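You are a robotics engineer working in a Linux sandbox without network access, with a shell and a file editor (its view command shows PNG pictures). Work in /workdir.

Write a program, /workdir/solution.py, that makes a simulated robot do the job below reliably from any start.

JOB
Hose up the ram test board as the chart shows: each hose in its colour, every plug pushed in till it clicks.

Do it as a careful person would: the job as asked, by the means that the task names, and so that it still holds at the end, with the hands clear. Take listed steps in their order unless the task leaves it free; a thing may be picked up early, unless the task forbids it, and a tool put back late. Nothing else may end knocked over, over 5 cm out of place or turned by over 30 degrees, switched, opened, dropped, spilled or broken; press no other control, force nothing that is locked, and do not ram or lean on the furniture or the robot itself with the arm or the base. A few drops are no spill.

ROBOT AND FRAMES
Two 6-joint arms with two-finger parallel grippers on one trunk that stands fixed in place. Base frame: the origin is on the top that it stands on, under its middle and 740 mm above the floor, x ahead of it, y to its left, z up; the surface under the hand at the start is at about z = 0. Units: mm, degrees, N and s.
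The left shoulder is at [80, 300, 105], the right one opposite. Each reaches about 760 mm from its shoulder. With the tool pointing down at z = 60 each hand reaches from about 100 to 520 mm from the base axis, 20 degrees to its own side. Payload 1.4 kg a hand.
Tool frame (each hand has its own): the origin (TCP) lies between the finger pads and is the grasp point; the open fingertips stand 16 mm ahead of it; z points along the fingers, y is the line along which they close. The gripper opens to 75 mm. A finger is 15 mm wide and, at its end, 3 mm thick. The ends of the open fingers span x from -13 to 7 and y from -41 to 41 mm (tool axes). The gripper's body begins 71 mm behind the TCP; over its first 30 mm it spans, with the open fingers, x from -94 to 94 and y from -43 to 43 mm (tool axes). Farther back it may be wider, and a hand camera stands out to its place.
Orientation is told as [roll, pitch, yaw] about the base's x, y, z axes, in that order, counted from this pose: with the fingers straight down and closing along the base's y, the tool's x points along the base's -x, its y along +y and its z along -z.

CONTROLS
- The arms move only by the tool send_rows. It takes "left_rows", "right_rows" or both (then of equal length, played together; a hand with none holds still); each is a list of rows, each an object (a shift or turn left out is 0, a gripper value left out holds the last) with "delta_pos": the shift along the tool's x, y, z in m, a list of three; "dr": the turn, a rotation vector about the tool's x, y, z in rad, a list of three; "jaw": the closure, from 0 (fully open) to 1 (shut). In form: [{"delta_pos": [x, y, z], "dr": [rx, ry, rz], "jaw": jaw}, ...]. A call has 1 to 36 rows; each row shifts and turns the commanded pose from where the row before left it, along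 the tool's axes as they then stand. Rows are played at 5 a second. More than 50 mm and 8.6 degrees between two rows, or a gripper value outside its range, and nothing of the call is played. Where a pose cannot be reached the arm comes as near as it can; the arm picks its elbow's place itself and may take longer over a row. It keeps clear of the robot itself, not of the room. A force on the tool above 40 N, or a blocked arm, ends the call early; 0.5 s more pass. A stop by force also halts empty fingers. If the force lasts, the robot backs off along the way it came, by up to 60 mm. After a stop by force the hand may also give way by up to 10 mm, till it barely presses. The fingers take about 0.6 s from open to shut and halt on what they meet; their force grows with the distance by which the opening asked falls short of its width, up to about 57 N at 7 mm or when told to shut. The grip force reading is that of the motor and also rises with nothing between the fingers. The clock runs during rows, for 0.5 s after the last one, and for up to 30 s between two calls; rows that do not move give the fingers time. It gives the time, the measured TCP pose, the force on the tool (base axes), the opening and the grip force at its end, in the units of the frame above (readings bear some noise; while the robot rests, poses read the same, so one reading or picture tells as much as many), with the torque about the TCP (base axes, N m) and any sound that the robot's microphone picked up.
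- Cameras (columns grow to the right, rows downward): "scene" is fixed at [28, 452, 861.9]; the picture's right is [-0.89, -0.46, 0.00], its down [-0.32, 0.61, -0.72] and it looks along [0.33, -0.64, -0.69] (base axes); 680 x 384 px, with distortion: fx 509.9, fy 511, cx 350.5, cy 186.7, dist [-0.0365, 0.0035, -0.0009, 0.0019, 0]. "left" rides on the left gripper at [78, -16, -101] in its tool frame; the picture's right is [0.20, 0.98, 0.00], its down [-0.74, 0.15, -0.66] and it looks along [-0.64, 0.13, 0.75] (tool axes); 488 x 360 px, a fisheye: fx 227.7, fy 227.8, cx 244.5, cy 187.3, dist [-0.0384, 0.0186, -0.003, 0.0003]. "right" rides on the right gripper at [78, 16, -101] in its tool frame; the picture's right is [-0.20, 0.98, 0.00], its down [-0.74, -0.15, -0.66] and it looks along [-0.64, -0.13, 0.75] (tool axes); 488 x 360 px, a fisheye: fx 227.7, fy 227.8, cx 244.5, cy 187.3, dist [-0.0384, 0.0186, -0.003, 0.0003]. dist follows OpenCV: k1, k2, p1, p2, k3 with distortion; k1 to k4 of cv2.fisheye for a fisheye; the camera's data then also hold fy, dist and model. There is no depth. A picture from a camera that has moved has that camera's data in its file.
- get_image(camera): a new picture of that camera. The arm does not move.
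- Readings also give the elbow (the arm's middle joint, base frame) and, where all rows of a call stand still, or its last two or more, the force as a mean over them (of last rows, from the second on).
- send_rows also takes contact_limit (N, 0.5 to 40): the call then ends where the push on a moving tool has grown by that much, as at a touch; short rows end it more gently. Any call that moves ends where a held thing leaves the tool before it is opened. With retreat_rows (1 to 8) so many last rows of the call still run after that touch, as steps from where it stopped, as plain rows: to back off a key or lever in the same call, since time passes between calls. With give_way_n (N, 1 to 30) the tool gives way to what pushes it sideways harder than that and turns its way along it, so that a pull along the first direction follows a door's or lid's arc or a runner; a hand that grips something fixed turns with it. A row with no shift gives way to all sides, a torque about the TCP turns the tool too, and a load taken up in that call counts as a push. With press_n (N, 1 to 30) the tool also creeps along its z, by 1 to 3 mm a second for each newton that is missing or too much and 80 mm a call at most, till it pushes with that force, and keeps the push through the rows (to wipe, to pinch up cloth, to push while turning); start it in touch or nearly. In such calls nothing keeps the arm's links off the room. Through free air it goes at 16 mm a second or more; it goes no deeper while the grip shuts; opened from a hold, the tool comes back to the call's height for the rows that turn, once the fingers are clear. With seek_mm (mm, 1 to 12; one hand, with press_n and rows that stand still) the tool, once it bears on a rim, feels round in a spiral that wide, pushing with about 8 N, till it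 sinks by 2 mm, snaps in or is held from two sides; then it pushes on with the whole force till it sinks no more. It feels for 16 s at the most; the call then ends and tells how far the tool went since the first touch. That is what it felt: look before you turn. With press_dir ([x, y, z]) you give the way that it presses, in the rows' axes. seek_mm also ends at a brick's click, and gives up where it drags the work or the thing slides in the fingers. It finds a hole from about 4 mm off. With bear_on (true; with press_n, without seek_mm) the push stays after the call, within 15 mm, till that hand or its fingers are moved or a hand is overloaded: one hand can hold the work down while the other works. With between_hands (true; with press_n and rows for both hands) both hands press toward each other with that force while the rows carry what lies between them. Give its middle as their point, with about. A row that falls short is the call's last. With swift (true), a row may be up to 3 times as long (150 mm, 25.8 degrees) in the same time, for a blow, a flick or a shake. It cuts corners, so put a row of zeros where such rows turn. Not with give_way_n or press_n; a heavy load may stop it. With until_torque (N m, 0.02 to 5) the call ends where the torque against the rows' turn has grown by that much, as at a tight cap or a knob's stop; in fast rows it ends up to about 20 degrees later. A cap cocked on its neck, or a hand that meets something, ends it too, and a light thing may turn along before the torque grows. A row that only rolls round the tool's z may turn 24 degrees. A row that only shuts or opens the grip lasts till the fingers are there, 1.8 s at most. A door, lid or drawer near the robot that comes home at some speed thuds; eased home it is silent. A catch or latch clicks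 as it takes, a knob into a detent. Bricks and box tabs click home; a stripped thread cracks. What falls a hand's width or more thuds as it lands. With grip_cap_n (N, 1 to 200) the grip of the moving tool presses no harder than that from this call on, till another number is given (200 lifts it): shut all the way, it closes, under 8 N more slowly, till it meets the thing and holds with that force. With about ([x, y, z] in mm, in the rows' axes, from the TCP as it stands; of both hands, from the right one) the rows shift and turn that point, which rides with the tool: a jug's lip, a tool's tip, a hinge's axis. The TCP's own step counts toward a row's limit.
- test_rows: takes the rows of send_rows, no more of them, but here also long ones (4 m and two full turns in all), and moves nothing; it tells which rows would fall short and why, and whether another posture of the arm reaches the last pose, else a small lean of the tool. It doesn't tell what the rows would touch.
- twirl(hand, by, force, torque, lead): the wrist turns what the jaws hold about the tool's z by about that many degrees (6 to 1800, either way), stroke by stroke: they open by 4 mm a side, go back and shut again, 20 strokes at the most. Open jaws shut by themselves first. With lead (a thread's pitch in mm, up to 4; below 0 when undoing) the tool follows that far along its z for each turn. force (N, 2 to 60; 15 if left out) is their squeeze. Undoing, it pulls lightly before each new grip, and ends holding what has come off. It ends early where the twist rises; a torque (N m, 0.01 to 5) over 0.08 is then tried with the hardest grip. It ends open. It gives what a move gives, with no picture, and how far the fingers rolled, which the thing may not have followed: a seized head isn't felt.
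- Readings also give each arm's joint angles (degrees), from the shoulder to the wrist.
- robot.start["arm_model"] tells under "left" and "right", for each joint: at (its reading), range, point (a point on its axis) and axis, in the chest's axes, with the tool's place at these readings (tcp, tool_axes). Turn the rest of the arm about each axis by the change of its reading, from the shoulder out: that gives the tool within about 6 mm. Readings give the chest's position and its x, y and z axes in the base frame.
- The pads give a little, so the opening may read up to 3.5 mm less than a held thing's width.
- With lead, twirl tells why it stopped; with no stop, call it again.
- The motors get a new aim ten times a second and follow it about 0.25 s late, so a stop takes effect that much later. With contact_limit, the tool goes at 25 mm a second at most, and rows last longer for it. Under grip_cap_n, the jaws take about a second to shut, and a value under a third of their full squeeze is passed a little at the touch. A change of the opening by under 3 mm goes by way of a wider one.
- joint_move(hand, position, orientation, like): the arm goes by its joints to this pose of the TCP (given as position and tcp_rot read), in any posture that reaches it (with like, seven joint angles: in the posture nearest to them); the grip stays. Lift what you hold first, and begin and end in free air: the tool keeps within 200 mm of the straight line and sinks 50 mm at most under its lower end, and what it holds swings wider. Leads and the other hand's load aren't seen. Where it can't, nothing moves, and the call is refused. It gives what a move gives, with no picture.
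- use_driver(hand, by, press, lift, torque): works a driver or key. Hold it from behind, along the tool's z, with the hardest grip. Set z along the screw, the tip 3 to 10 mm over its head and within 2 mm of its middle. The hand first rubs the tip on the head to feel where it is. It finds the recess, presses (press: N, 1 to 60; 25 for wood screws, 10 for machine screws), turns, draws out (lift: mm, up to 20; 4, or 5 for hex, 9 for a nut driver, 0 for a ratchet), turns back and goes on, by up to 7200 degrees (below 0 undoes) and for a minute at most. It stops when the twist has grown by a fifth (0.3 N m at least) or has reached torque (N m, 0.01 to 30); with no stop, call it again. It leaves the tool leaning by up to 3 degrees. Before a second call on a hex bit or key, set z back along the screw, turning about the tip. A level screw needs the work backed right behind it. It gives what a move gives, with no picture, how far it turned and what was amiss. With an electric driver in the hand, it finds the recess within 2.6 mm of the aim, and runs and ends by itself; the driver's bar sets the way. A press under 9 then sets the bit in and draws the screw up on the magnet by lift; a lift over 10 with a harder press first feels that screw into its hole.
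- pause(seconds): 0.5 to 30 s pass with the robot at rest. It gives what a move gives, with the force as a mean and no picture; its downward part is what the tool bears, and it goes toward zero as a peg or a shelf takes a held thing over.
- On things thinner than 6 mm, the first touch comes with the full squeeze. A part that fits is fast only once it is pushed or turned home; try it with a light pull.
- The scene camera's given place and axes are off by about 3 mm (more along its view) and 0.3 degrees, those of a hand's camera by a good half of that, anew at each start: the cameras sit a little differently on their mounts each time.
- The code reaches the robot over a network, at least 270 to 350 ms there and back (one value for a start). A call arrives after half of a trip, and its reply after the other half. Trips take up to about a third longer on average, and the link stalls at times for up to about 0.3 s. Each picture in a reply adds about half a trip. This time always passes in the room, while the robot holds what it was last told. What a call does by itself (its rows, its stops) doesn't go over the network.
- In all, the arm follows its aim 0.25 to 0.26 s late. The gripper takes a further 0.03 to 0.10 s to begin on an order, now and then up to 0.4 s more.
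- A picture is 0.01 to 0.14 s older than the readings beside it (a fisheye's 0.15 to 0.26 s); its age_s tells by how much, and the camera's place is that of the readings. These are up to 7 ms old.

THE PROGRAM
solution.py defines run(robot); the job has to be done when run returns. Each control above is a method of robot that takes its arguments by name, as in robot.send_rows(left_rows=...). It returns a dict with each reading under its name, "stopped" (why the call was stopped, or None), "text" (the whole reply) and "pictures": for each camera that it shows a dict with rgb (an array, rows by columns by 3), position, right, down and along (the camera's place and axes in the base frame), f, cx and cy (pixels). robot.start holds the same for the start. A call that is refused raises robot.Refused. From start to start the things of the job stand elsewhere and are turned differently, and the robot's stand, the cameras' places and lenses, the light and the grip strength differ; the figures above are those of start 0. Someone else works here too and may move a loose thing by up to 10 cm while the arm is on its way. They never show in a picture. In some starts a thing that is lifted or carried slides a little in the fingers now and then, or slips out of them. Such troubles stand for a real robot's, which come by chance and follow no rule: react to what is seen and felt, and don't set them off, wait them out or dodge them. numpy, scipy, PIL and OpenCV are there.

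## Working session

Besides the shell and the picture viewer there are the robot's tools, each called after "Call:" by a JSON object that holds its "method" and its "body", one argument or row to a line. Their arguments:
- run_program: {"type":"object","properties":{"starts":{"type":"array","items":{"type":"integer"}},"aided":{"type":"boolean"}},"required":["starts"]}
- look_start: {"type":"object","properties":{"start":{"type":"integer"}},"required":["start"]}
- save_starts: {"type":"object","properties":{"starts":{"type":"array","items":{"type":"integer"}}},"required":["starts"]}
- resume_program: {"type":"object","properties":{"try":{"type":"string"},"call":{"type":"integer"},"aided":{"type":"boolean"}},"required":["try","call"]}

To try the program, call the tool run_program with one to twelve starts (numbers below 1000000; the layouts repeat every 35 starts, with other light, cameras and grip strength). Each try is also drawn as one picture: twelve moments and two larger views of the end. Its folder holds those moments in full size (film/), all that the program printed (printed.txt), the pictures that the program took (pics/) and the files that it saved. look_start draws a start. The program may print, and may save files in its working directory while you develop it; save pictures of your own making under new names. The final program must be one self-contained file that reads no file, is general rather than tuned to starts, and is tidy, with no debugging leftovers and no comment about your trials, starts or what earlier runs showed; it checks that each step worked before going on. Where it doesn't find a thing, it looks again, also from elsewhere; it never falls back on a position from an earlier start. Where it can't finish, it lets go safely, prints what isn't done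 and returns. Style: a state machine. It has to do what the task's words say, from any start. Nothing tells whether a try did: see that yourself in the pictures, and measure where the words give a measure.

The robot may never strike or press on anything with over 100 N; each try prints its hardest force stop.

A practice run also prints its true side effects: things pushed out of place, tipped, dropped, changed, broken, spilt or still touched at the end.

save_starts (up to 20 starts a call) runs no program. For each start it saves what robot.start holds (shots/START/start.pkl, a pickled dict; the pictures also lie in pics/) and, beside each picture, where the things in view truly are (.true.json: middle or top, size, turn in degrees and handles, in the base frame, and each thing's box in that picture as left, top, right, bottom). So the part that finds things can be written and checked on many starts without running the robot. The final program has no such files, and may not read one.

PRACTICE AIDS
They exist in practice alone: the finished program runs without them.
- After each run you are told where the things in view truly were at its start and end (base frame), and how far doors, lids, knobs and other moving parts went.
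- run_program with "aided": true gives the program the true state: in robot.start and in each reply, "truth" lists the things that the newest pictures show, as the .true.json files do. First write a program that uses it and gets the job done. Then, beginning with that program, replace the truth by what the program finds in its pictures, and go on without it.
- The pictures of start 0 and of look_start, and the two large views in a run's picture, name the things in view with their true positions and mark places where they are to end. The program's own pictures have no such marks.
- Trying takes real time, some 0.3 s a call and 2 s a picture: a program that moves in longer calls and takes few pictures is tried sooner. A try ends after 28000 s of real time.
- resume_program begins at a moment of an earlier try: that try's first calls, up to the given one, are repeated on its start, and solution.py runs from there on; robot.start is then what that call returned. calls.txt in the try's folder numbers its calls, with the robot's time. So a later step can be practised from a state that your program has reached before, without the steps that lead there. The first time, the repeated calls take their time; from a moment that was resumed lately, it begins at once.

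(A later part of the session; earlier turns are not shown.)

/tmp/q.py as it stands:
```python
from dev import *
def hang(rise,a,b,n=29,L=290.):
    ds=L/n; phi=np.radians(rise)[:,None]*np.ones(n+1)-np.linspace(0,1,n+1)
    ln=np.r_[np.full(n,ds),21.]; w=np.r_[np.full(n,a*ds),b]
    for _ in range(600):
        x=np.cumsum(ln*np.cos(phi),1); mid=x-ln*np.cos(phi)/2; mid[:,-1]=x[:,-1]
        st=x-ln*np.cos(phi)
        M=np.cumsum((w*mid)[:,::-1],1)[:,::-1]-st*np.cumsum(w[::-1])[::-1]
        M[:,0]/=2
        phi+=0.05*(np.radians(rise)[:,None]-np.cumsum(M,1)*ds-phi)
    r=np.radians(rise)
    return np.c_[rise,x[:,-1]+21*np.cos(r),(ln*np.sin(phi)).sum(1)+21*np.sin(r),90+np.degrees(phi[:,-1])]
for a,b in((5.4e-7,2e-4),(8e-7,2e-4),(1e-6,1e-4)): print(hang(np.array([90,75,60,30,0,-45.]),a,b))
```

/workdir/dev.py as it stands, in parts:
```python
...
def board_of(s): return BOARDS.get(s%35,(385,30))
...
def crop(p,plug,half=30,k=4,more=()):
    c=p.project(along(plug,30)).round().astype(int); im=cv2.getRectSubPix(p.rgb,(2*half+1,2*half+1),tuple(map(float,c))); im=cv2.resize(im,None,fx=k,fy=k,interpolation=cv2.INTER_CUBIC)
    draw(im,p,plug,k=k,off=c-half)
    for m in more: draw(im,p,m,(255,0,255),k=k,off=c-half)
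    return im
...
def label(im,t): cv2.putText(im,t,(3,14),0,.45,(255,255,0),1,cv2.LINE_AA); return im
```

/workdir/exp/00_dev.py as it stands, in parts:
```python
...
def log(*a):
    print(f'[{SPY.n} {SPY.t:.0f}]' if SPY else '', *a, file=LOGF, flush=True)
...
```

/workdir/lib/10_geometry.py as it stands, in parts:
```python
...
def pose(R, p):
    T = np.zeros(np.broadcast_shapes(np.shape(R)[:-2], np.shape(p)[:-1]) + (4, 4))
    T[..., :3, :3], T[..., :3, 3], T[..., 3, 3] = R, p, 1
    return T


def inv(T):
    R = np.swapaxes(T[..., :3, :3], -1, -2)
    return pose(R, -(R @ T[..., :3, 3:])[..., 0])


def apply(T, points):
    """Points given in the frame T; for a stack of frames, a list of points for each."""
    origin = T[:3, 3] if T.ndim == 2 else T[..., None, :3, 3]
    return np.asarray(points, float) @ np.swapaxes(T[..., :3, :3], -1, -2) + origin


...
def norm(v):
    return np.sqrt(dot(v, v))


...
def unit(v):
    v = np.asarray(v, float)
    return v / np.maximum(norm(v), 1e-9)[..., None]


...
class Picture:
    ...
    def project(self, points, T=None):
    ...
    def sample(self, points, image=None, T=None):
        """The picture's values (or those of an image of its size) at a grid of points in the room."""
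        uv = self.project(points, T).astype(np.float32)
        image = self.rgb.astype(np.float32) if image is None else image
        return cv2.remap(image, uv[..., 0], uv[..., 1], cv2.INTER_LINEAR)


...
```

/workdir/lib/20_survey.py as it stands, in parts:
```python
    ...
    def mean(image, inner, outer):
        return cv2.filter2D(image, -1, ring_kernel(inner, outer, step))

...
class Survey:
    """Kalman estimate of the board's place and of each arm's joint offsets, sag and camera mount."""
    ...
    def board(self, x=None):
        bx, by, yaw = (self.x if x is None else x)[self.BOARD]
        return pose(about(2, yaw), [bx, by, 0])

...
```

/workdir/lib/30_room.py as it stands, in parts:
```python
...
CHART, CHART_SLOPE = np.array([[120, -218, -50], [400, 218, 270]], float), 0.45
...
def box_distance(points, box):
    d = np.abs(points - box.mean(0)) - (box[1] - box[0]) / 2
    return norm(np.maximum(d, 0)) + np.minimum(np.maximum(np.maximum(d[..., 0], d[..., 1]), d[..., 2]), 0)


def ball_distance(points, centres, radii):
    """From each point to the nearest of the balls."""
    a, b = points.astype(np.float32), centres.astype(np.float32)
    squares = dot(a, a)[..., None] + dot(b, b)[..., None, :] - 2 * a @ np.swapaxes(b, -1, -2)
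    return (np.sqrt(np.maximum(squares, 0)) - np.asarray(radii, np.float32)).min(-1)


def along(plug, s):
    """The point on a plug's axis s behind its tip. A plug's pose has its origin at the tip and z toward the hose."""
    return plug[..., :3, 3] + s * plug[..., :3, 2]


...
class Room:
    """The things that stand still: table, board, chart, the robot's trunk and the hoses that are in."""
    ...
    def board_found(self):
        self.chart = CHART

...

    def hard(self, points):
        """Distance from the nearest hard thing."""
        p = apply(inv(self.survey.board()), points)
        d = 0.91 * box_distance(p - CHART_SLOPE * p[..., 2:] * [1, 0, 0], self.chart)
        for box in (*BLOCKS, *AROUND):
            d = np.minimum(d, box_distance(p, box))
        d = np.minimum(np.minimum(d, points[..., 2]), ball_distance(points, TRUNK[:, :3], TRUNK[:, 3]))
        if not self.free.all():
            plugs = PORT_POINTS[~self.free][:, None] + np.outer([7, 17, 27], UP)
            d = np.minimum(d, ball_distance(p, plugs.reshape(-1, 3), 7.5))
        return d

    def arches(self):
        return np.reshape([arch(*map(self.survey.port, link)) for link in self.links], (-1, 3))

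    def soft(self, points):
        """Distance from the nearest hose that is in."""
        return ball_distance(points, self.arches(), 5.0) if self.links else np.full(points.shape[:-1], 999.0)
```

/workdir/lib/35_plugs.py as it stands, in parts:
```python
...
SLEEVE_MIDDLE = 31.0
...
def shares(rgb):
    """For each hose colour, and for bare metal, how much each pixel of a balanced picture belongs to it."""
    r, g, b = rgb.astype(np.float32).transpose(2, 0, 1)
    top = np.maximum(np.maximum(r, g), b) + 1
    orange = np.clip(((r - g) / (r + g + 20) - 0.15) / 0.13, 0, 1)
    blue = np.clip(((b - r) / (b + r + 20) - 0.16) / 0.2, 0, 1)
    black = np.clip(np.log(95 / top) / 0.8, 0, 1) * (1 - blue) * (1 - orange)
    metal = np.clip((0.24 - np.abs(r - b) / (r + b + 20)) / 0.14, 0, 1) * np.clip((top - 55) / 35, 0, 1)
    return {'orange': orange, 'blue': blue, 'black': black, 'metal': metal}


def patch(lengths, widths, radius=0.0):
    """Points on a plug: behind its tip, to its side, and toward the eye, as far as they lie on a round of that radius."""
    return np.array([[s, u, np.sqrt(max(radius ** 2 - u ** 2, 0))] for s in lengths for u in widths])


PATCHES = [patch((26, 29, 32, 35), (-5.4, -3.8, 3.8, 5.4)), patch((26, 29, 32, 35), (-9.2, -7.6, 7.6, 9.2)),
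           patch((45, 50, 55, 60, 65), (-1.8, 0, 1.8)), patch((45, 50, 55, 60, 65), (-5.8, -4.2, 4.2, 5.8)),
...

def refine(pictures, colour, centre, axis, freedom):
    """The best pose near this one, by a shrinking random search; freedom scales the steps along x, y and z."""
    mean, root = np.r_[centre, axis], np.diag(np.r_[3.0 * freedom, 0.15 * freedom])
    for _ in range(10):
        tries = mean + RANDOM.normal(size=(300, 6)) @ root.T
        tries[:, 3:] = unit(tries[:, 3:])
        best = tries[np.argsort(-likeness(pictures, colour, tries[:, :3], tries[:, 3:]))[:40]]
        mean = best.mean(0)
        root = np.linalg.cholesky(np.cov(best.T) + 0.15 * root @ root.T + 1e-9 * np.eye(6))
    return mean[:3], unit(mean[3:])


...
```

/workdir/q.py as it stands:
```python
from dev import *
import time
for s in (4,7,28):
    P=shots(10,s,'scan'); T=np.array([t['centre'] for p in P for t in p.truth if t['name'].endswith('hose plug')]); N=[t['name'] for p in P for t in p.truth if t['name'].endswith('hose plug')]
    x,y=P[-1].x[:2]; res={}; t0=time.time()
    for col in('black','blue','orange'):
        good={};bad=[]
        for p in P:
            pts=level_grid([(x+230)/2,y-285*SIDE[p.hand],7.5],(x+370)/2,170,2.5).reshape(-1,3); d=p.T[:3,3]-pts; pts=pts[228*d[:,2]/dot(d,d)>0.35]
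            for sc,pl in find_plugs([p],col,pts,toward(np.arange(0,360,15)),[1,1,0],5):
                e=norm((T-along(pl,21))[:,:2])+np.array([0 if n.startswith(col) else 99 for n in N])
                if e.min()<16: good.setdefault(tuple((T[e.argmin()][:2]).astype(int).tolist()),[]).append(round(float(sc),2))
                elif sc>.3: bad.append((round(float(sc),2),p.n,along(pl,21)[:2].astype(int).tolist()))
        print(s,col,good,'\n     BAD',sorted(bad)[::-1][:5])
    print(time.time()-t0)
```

View /workdir/view/a.png

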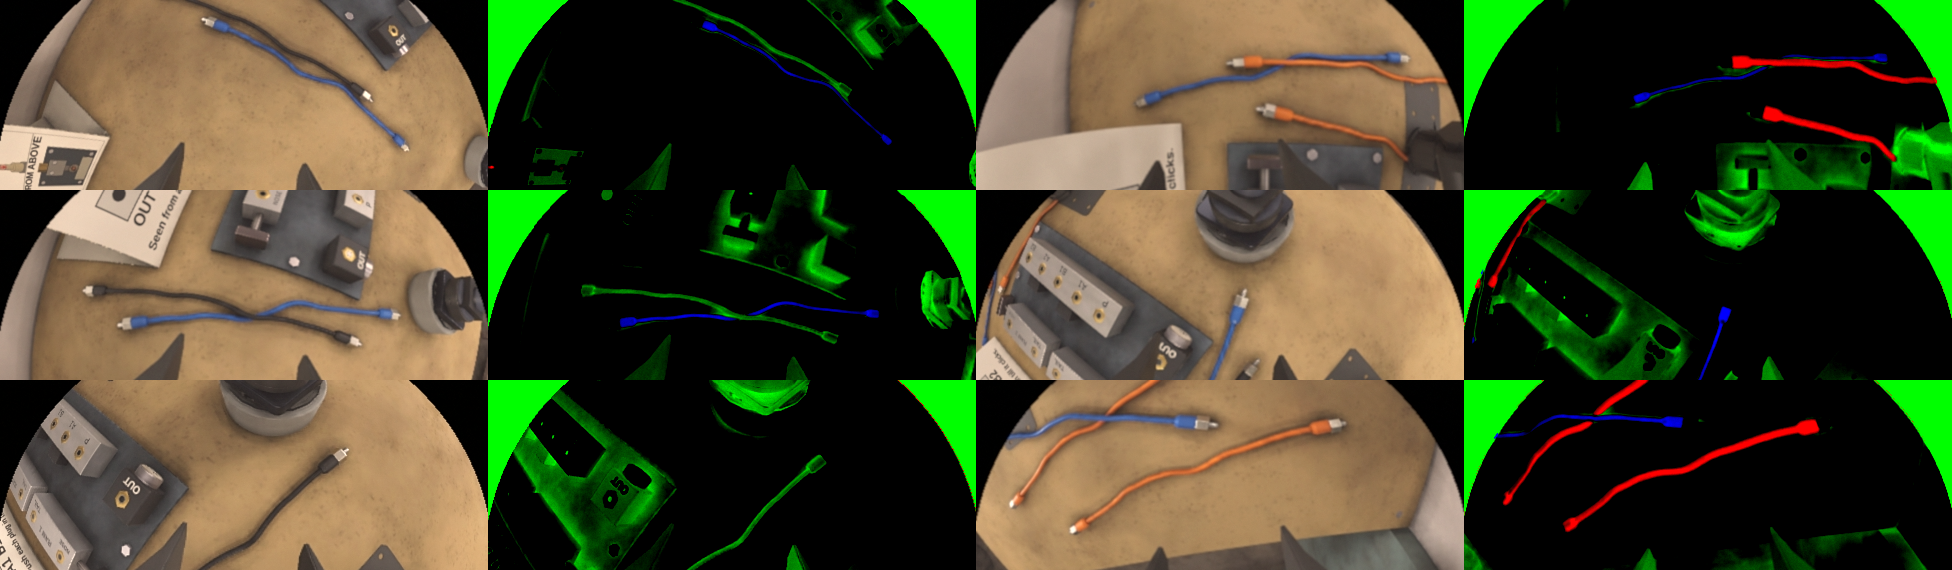

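```bash
cd /workdir; python3 - <<'E'
s=open('/workdir/lib/35_plugs.py').read()
a=s.index("    orange = np.clip("); b=s.index("    return {'orange'")
s=s[:a]+'''    around = cv2.morphologyEx(cv2.blur(top, (3, 3)), cv2.MORPH_CLOSE, cv2.getStructuringElement(cv2.MORPH_ELLIPSE, (35, 35)))
    warmth = (r - b) / (r + b + 20)
    orange = np.clip(((r - g) / (r + g + 20) - 0.15) / 0.14, 0, 1)
    blue = np.clip((0.02 - warmth) / 0.24, 0, 1)
    black = np.clip((np.log(np.minimum(around, 170) / top) - 0.15) / 0.5, 0, 1) * np.clip(1 + (warmth + 0.05) / 0.1, 0, 1) * (1 - orange)
    metal = np.clip((0.26 - np.abs(warmth)) / 0.13, 0, 1) * np.clip((top - 65) / 35, 0, 1)
'''+s[b:]
s+='''

def hidden(picture, points, room):
    """Whether an arm or the chart stands between the camera and each point."""
    eye = picture.T[:3, 3]
    centres, radii = (np.concatenate(parts) for parts in zip(*picture.arms))
    far = norm(centres - eye) > radii + 25
    rays = points[..., None, :] + np.linspace(0, 0.95, 60)[:, None] * (eye - points)[..., None, :]
    return (np.minimum(ball_distance(rays, centres[far], radii[far]), room.to_chart(rays) + 12) < 2).any(-1)
'''
open('/workdir/lib/35_plugs.py','w').write(s)
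s=open('/workdir/lib/30_room.py').read()
s=s.replace('''    def hard(self, points):
        """Distance from the nearest hard thing."""
        p = apply(inv(self.survey.board()), points)
        d = 0.91 * box_distance(p - CHART_SLOPE * p[..., 2:] * [1, 0, 0], self.chart)
''','''    def to_chart(self, points):
        p = apply(inv(self.survey.board()), points)
        return 0.91 * box_distance(p - CHART_SLOPE * p[..., 2:] * [1, 0, 0], self.chart)

    def hard(self, points):
        """Distance from the nearest hard thing."""
        p, d = apply(inv(self.survey.board()), points), self.to_chart(points)
''').replace("ball_distance(points, self.arches(), 5.0)","ball_distance(points, self.arches(), 4.0)")
open('/workdir/lib/30_room.py','w').write(s)
s=open('/workdir/dev.py').read()
s+='''
def room_of(p):
    S=Survey(p.mounts); S.x=p.x; R=Room(S); R.board_found(); return R
def to_truth(p,s):
    S=Survey(p.mounts); S.x=p.x; return pose(np.eye(3),[*board_of(s),0])@inv(S.board())
'''
open('/workdir/dev.py','w').write(s)
s=open('/workdir/q.py').read()
s=s.replace("                e=norm((T-along(pl,21))[:,:2])","                if hidden(p,np.array([along(pl,k) for k in (10,30,55)]),room_of(p)).any(): continue\n                e=norm((T-apply(to_truth(p,s),along(pl,21)))[:,:2])").replace("bad.append((round(float(sc),2),p.n,along(pl,21)[:2].astype(int).tolist()))","bad.append(round(float(sc),2)); B.append((sc,label(crop(p,pl,24,3),f'{s} {col} {sc:.2f}')))").replace("import time","import time; B=[]").replace("\\n     BAD","BAD")
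s+="\nsheet([b for _,b in sorted(B,key=lambda b:-b[0])[:24]],12)\n"
open('/workdir/q.py','w').write(s)
E
python3 q.py
```

```text
4 black {(288, 168): [0.63, 0.6, 0.67, 0.74, 0.56], (611, 245): [0.77, 0.7, 0.82, 0.76]} BAD [0.64, 0.59, 0.56, 0.56, 0.55]
4 blue {(338, -363): [1.04, 0.83, 1.02], (665, -416): [0.95, 0.99, 1.03, 1.03], (503, 243): [0.99, 1.02, 0.97, 0.98], (182, 162): [0.92, 0.77, 1.04]} BAD [0.57, 0.51, 0.47, 0.46, 0.45]
4 orange {(342, -281): [0.93, 0.66, 0.94, 0.97], (180, -396): [0.81, 0.94, 0.82], (668, -340): [0.81, 0.86, 0.99, 0.72], (494, -502): [0.95]} BAD [0.57, 0.52, 0.47, 0.41, 0.4]
12.68942904472351
7 black {(138, 114): [0.7, 0.83, 0.82], (469, 136): [0.65, 0.64, 0.74]} BAD [0.66, 0.6, 0.59, 0.59, 0.58]
7 blue {(431, -361): [0.98, 0.95, 0.99, 0.96], (105, -420): [0.96, 1.0, 0.66], (397, 167): [0.99, 1.02, 0.99, 0.57], (84, 58): [0.92, 0.96, 1.05]} BAD [0.52, 0.5, 0.47, 0.47, 0.46]
7 orange {(307, -395): [0.89, 0.82, 0.85, 0.77], (275, -335): [0.86, 0.82, 0.82, 0.72], (-24, -410): [0.64, 0.9], (-48, -262): [0.83]} BAD [0.44, 0.41, 0.4, 0.4]
13.55839490890503
28 black {(10, 96): [0.75, 0.76], (339, 61): [0.74, 0.78]} BAD [0.65, 0.6, 0.54, 0.52, 0.51]
28 blue {(190, 110): [1.03, 1.01], (521, 101): [1.02, 1.02], (274, -466): [1.06, 0.91, 0.91, 0.9], (-38, -354): [1.04]} BAD [0.61, 0.49, 0.45, 0.45, 0.44]
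28 orange {(407, -481): [0.91, 0.84], (83, -549): [0.62, 0.87], (-4, -469): [0.53, 0.87, 0.9], (318, -392): [0.91, 0.79]} BAD [0.56, 0.5, 0.47, 0.46, 0.45]
12.375332832336426
```

View /workdir/view/a.png

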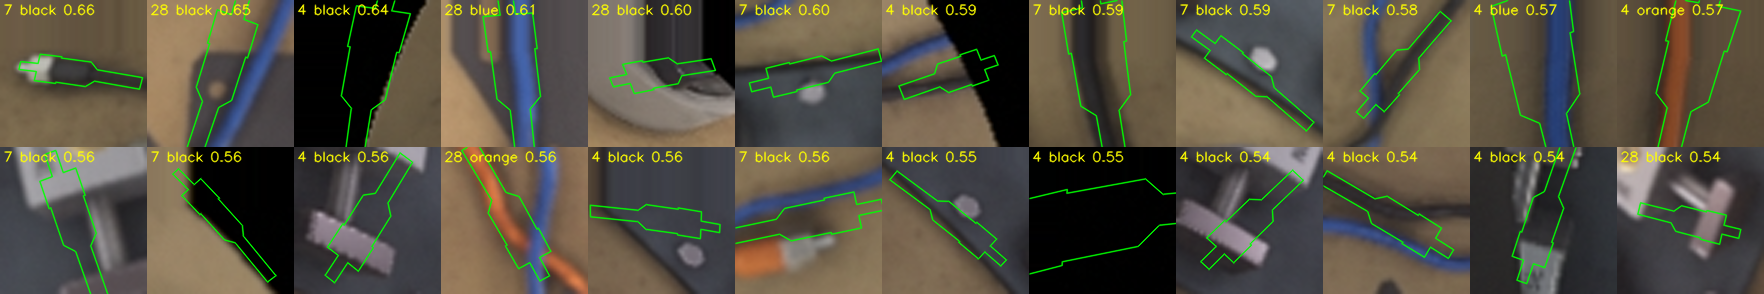

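```bash
cd /workdir; python3 - <<'E'
s=open('/workdir/lib/35_plugs.py').read()
a=s.index("PATCHES = "); b=s.index("def refine")
s=s[:a]+'''# Pairs of patches, in the hose's colour and beside it: both sides of the sleeve, both of the hose, and the sleeve's end.
PATCHES = [patch(lengths, side * np.array(widths))
           for lengths, pair in (((26, 29, 32, 35), ((2.5, 4.2, 5.5), (7.5, 9.0))), ((45, 50, 55, 60, 65), ((0.5, 2.0), (4.0, 5.6))))
           for side in (1, -1) for widths in pair]
PATCHES += [patch((23.1, 24.8), (-4, -1.3, 1.3, 4), 6.5), patch((20.9, 19.2), (-4, -1.3, 1.3, 4), 7.0)]
PATCH_POINTS = np.concatenate(PATCHES) - [SLEEVE_MIDDLE, 0, 0]
PATCH_MEANS = np.repeat(np.diag([1 / len(p) for p in PATCHES]), [len(p) for p in PATCHES], 0)
METAL_POINTS = np.concatenate([patch((3, 7), (0,), 2.2), patch((13, 16, 19), (-2.5, 2.5), 7.0)]) - [SLEEVE_MIDDLE, 0, 0]


def features(picture, colour, centres, axes):
    """For plugs with their sleeves at these centres: the contrast of each pair of patches, and the metal's showing."""
    side = unit(np.cross(axes, picture.T[:3, 3] - centres))
    frames = np.stack([axes, side, np.cross(side, axes)], 1)
    own = picture.sample(centres[:, None] + PATCH_POINTS @ frames, picture.shares[colour]) @ PATCH_MEANS
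    metal = picture.sample(centres[:, None] + METAL_POINTS @ frames, picture.shares['metal']).mean(1)
    return np.column_stack([own[:, ::2] - own[:, 1::2], np.minimum(metal / 0.5, 1)])


def likeness(pictures, colour, centres, axes):
    """Near 1 for a plug that shows well in all the pictures, and below a half where there is none."""
    parts = np.concatenate([[features(p, colour, centres[i:i + 4000], axes[i:i + 4000]) for p in pictures]
                            for i in range(0, len(centres), 4000)], 1)
    parts = (parts + np.sqrt(parts * parts + 0.04)) / 2
    return np.exp(np.log(parts) @ [0.2, 0.2, 0.13, 0.13, 0.22, 0.12]).mean(0)


'''+s[b:]
s=s.replace("- 0.15) / 0.5, 0, 1)","- 0.14) / 0.45, 0, 1)")
s=s.replace('''    """Whether an arm or the chart stands between the camera and each point."""
    eye = picture.T[:3, 3]
''','''    """Whether each point lies outside the picture, or behind an arm or the chart."""
    eye, off = picture.T[:3, 3], picture.project(points) - picture.centre
    outside = (norm(off) > 0.485 * picture.rgb.shape[1]) | (off[..., 1] < 3 - picture.centre[1])
''').replace("    return (np.minimum(ball_distance(rays","    return outside | (np.minimum(ball_distance(rays")
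open('/workdir/lib/35_plugs.py','w').write(s)
E
python3 q.py
```

```text
4 black {(288, 168): [0.48, 0.58, 0.66], (611, 245): [0.65, 0.57, 0.69, 0.64]} BAD [0.56, 0.56, 0.55, 0.55, 0.55]
4 blue {(338, -363): [0.96, 0.84, 0.78, 0.94], (665, -416): [0.92, 0.83, 0.97, 0.97], (503, 243): [0.9, 0.83, 0.94, 0.9, 0.9], (182, 162): [0.87, 0.77, 0.77, 0.96]} BAD [0.43, 0.41, 0.41, 0.41, 0.4]
4 orange {(342, -281): [0.86, 0.62, 0.85, 0.88], (668, -340): [0.76, 0.8, 0.91, 0.91, 0.67], (180, -396): [0.75, 0.75, 0.84, 0.59, 0.76], (494, -502): [0.87]} BAD [0.37, 0.36, 0.32, 0.31]
15.277593851089478
7 black {(138, 114): [0.56, 0.7, 0.7], (469, 136): [0.51, 0.64]} BAD [0.66, 0.64, 0.64, 0.62, 0.59]
7 blue {(431, -361): [0.91, 0.89, 0.89, 0.92, 0.9], (105, -420): [0.89, 0.89, 0.93, 0.63, 0.33], (397, 167): [0.92, 0.94, 0.61, 0.92], (84, 58): [0.9, 0.97, 0.97]} BAD [0.46, 0.46, 0.44, 0.4, 0.4]
7 orange {(307, -395): [0.81, 0.79, 0.75, 0.79, 0.78, 0.72], (275, -335): [0.78, 0.75, 0.75, 0.75, 0.67], (-24, -410): [0.64, 0.82], (-48, -262): [0.78, 0.78]} BAD [0.44, 0.42, 0.4, 0.38]
12.31764841079712
28 black {(339, 61): [0.61, 0.65]} BAD [0.54, 0.54, 0.52, 0.51, 0.49]
28 blue {(190, 110): [0.95, 0.89, 0.94, 0.94], (521, 101): [0.94, 0.88, 0.94, 0.94], (274, -466): [0.97, 0.87, 0.87, 0.86], (-38, -354): [0.97]} BAD [0.43, 0.42, 0.41, 0.4, 0.4]
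28 orange {(407, -481): [0.83, 0.77], (83, -549): [0.59, 0.8], (-4, -469): [0.56, 0.79, 0.82, 0.82], (318, -392): [0.82, 0.72, 0.72]} BAD [0.52, 0.51, 0.51, 0.46, 0.46]
11.572116613388062
```

```bash
cd /workdir; ls -la . lib exp; wc -l lib/*.py exp/*.py; cat lib/10_geometry.py
```

```text
.:
total 236
drwxr-xr-x 10 agent agent  4096 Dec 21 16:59 .
drwxr-xr-x 22 root  root   4096 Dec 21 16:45 ..
-rw-r--r--  1 agent agent 66654 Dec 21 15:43 calib.pkl
-rw-r--r--  1 agent agent  2916 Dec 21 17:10 dev.py
drwxr-xr-x  2 agent agent  4096 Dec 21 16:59 exp
-rw-r--r--  1 agent agent  1151 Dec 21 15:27 k0.py
-rw-r--r--  1 agent agent   613 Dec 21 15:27 k1.py
-rw-r--r--  1 agent agent  1349 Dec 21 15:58 k2.py
-rw-r--r--  1 agent agent   239 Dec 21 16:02 k3.py
drwxr-xr-x  2 agent agent  4096 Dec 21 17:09 lib
-rwxr-xr-x  1 agent agent   139 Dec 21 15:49 mk.sh
-rw-r--r--  1 agent agent  2931 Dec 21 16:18 mock.py
-rw-r--r--  1 agent agent  1411 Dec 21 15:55 mont.py
drwxr-xr-x  2 agent agent  4096 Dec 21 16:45 pics
-rw-r--r--  1 agent agent  3400 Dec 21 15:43 ports0.py
-rw-r--r--  1 agent agent  1219 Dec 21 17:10 q.py
-rw-r--r--  1 agent agent   316 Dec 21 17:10 q2.py
drwxr-xr-x 32 agent agent  4096 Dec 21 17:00 runs
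drwxr-xr-x 36 agent agent  4096 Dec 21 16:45 shots
-rw-r--r--  1 agent agent 41639 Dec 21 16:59 solution.py
drwxr-xr-x  2 agent agent  4096 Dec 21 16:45 src
drwxr-xr-x  3 agent agent  4096 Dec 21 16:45 start0
-rw-r--r--  1 agent agent   400 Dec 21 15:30 t1.py
-rw-r--r--  1 agent agent   603 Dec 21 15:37 t2.py
-rw-r--r--  1 agent agent   716 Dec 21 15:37 t3.py
-rw-r--r--  1 agent agent   638 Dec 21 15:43 t4.py
-rw-r--r--  1 agent agent  2979 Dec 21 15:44 t5.py
-rw-r--r--  1 agent agent  1082 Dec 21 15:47 t6.py
-rw-r--r--  1 agent agent   346 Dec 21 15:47 t7.py
-rw-r--r--  1 agent agent  1414 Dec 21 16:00 t8.py
-rw-r--r--  1 agent agent   933 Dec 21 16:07 t9.py
-rw-r--r--  1 agent agent  2329 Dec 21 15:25 topview.py
drwxr-xr-x  2 agent agent  4096 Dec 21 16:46 view

exp:
total 32
drwxr-xr-x  2 agent agent 4096 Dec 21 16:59 .
drwxr-xr-x 10 agent agent 4096 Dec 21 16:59 ..
-rw-r--r--  1 agent agent 3195 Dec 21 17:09 00_dev.py
-rw-r--r--  1 agent agent 2719 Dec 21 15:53 e1.py
-rw-r--r--  1 agent agent 4141 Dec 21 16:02 e2.py
-rw-r--r--  1 agent agent 1312 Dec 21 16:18 e3.py
-rw-r--r--  1 agent agent 1635 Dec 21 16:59 e4.py

lib:
total 64
drwxr-xr-x  2 agent agent  4096 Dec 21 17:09 .
drwxr-xr-x 10 agent agent  4096 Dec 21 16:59 ..
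-rw-r--r--  1 agent agent  8579 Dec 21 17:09 10_geometry.py
-rw-r--r--  1 agent agent  6185 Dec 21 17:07 20_survey.py
-rw-r--r--  1 agent agent  5761 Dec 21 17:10 30_room.py
-rw-r--r--  1 agent agent  6155 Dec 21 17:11 35_plugs.py
-rw-r--r--  1 agent agent 14256 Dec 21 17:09 40_rig.py
-rw-r--r--  1 agent agent  2911 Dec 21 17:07 70_job.py
  231 lib/10_geometry.py
  126 lib/20_survey.py
  110 lib/30_room.py
  109 lib/35_plugs.py
  259 lib/40_rig.py
   60 lib/70_job.py
   52 exp/00_dev.py
   37 exp/e1.py
   56 exp/e2.py
   24 exp/e3.py
   23 exp/e4.py
 1087 total
from functools import reduce

import cv2
import numpy as np
from scipy.sparse.csgraph import dijkstra
from scipy.spatial.transform import Rotation as Rot

# ---------------------------------------------------------------- geometry (mm, degrees); most of it works on stacks

UP = np.array([0.0, 0.0, 1.0])
TOOL_DOWN = np.diag([-1.0, 1.0, -1.0])
RANDOM = np.random.default_rng(0)


def about(axis, deg):
    """Rotation about the x, y or z axis (0, 1, 2)."""
    a, i, j = np.radians(deg), (axis + 1) % 3, (axis + 2) % 3
    R = np.zeros(np.shape(a) + (3, 3))
    R[..., axis, axis] = 1
    R[..., i, i] = R[..., j, j] = np.cos(a)
    R[..., j, i], R[..., i, j] = np.sin(a), -np.sin(a)
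    return R


def turn(vector):
    return cv2.Rodrigues(np.radians(np.asarray(vector, float)))[0]


def rotvec(R):
    return Rot.from_matrix(R).as_rotvec(degrees=True)


def pose(R, p):
    T = np.zeros(np.broadcast_shapes(np.shape(R)[:-2], np.shape(p)[:-1]) + (4, 4))
    T[..., :3, :3], T[..., :3, 3], T[..., 3, 3] = R, p, 1
    return T


def inv(T):
    R = np.swapaxes(T[..., :3, :3], -1, -2)
    return pose(R, -(R @ T[..., :3, 3:])[..., 0])


def apply(T, points):
    """Points given in the frame T; for a stack of frames, a list of points for each."""
    origin = T[:3, 3] if T.ndim == 2 else T[..., None, :3, 3]
    return np.asarray(points, float) @ np.swapaxes(T[..., :3, :3], -1, -2) + origin


def shifted(T, by):
    return pose(T[..., :3, :3], T[..., :3, 3] + by)


def nudged(T, step):
    """T turned (first three numbers) and shifted (last three) along its own axes."""
    return T @ pose(turn(step[:3]), step[3:6])


def between(A, B, t):
    return pose(A[:3, :3] @ turn(t * rotvec(A[:3, :3].T @ B[:3, :3])), A[:3, 3] + t * (B[:3, 3] - A[:3, 3]))


def gap(A, B):
    """Distance and angle between two poses."""
    cos = ((A[..., :3, :3] * B[..., :3, :3]).sum((-1, -2)) - 1) / 2
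    return norm(A[..., :3, 3] - B[..., :3, 3]), np.degrees(np.arccos(np.clip(cos, -1, 1)))


def norm(v):
    return np.sqrt(dot(v, v))


def dot(a, b):
    return np.einsum('...i,...i', a, b)


def unit(v):
    v = np.asarray(v, float)
    return v / np.maximum(norm(v), 1e-9)[..., None]


def heading(v):
    return np.degrees(np.arctan2(v[..., 1], v[..., 0]))


def toward(deg):
    return about(2, deg)[..., 0]


def wrap(deg):
    return (deg + 180) % 360 - 180


def facing(yaw, lean, roll=0.0):
    """Tool axes with the fingers leaning forward from straight down, toward the heading yaw."""
    return about(2, yaw) @ about(1, -lean) @ TOOL_DOWN @ about(2, roll)


def jacobian(f, x, step):
    y = f(x)
    return y, np.array([(f(x + step * e) - y) / step for e in np.eye(len(x))]).T


# ---------------------------------------------------------------- arm kinematics

SIDE = {'left': -1.0, 'right': 1.0}
OTHER = {'left': 'right', 'right': 'left'}
LOW = np.array([-148.0, -88.0, 20.0, -88.0, 2.0, -118.0])
HIGH = np.array([173.0, 118.0, 175.0, 88.0, 178.0, 118.0])
UPPER_ARM, FOREARM, WRIST_LINK = 264.0, np.array([245.0, 0.0, 60.0]), 74.0
FLANGE = np.array([[0.0, 0.0, 1.0], [0.0, 1.0, 0.0], [-1.0, 0.0, 0.0]])
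WRIST_TO_TCP = np.array([44.0, 0.0, 166.3])


def foot(hand):
    return np.array([60.0, -300.0 * SIDE[hand], 105.0])


def chain(hand, q):
    """The places of shoulder, elbow and the two wrist joints, their axes, and the tool's pose."""
    s, q = SIDE[hand], np.moveaxis(np.asarray(q, float), -1, 0)
    R = about(2, s * q[0])
    across, shoulder = R[..., 1], foot(hand) + 20 * R[..., 0]
    R = R @ about(1, q[1])
    elbow = shoulder + UPPER_ARM * R[..., 2]
    R = R @ about(1, q[2] - 90)
    bend = elbow + R @ FOREARM
    R = R @ about(1, q[3])
    wrist, swing = bend + WRIST_LINK * R[..., 0], -s * R[..., 2]
    R = R @ about(2, -s * (q[4] - 90)) @ about(0, s * q[5]) @ FLANGE
    return (np.stack([shoulder, elbow, bend, wrist], -2), np.stack([across, across, across, swing], -2),
            pose(R, wrist + R @ WRIST_TO_TCP))


def forward(hand, q):
    return chain(hand, q)[2]


def inverse(hand, T):
    """Joint angles for a tool pose; where it is out of reach, the elbow's lies beyond its range."""
    s, R = SIDE[hand], T[..., :3, :3]
    wrist = T[..., :3, 3] - R @ WRIST_TO_TCP - foot(hand)
    base = heading(wrist)
    M = about(2, -base) @ R @ FLANGE.T
    swing = np.arcsin(np.clip(M[..., 1, 0], -1, 1))
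    dip, roll = np.arctan2(-M[..., 2, 0], M[..., 0, 0]), np.arctan2(-M[..., 1, 2], M[..., 1, 1])
    r, z = norm(wrist[..., :2]) - 20 - WRIST_LINK * np.cos(dip), wrist[..., 2] + WRIST_LINK * np.sin(dip)
    a, b, d = UPPER_ARM, norm(FOREARM), np.hypot(r, z)
    lift = np.arctan2(r, z) - np.arccos(np.clip((a * a + d * d - b * b) / (2 * a * d), -1, 1))
    elbow = np.arccos(np.clip((d * d - a * a - b * b) / (2 * a * b), -1, 1)) + np.arctan2(FOREARM[2], FOREARM[0])
    return np.degrees(np.stack([s * np.radians(base), lift, elbow, dip - lift - elbow + np.pi / 2,
                                np.pi / 2 - s * swing, s * roll], -1))


def slack(q):
    """How far the joint nearest to an end of its range is from it."""
    return np.minimum(q - LOW, HIGH - q).min(-1)


def gravity_torques(hand, q):
    """Rough load (N m) on the four joints that gravity bends."""
    joints, axes, T = chain(hand, q)
    shoulder, elbow, bend, wrist = np.moveaxis(joints, -2, 0)
    centres = np.stack([(shoulder + elbow) / 2, (elbow + bend) / 2, wrist, wrist + 10 * T[..., :3, 2],
                        wrist + T[..., :3, :3] @ [5, 0, 75]], -2)
    carried = np.triu(np.tile([1.4, 1.0, 0.45, 0.4, 0.7], (4, 1)))
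    levers = carried @ centres - carried.sum(1)[:, None] * joints
    return 9.81e-3 * (levers[..., 0] * axes[..., 1] - levers[..., 1] * axes[..., 0])


# ---------------------------------------------------------------- cameras

class Picture:
    """A picture with its lens model; T is the camera's pose (right, down, along)."""

    def __init__(self, data):
        self.rgb = data['rgb']
        self.f, self.centre = np.array([data['f'], data['fy']]), np.array([data['cx'], data['cy']])
        self.k, self.fisheye = np.array(data['dist'], float), data['model'] == 'fisheye'
        u, _, vt = np.linalg.svd(np.array([data['right'], data['down'], data['along']], float).T)
        self.T = pose(u @ vt, data['position'])

    def project(self, points, T=None):
        T = self.T if T is None else T
        d, k = (np.asarray(points, float) - T[:3, 3]) @ T[:3, :3], self.k
        x, y, z = d[..., 0], d[..., 1], d[..., 2]
        if self.fisheye:
            r = np.maximum(np.hypot(x, y), 1e-9)
            angle = np.arctan2(r, z)
            a2 = angle * angle
            g = angle * (1 + a2 * (k[0] + a2 * (k[1] + a2 * (k[2] + a2 * k[3])))) / r
            u, v = x * g, y * g
        else:
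            z = np.maximum(z, 1e-3)
            a, b = x / z, y / z
            r2 = a * a + b * b
            g = 1 + r2 * (k[0] + r2 * (k[1] + r2 * k[4]))
            u = a * g + 2 * k[2] * a * b + k[3] * (r2 + 2 * a * a)
            v = b * g + k[2] * (r2 + 2 * b * b) + 2 * k[3] * a * b
        return np.stack([u, v], -1) * self.f + self.centre

    def rays(self, pixels):
        m, k = (np.asarray(pixels, float) - self.centre) / self.f, self.k
        if self.fisheye:
            r = np.maximum(norm(m), 1e-9)
            angle = r
            for _ in range(8):
                a2 = angle * angle
                angle = r / (1 + a2 * (k[0] + a2 * (k[1] + a2 * (k[2] + a2 * k[3]))))
            d = np.concatenate([m * (np.sin(angle) / r)[..., None], np.cos(angle)[..., None]], -1)
        else:
            m = cv2.undistortPoints(m.reshape(-1, 1, 2), np.eye(3), k).reshape(m.shape)
            d = unit(np.concatenate([m, np.ones(m.shape[:-1] + (1,))], -1))
        return d @ self.T[:3, :3].T

    def on_level(self, pixels, z):
        """Where the rays through these pixels meet the level z."""
        d, eye = self.rays(pixels), self.T[:3, 3]
        return eye + d * ((z - eye[2]) / np.minimum(d[..., 2], -1e-3))[..., None]

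    def sample(self, points, image=None, T=None):
        """The picture's values (or those of an image of its size) at a grid of points in the room."""
        uv = self.project(points, T).astype(np.float32)
        image = self.rgb.astype(np.float32) if image is None else image
        return cv2.remap(image, uv[..., 0], uv[..., 1], cv2.INTER_LINEAR)


def level_grid(centre, half_x, half_y, step):
    x, y = np.meshgrid(np.arange(-half_x, half_x + 1e-6, step), np.arange(-half_y, half_y + 1e-6, step), indexing='ij')
    return np.stack([x, y, np.zeros_like(x)], -1) + centre
```

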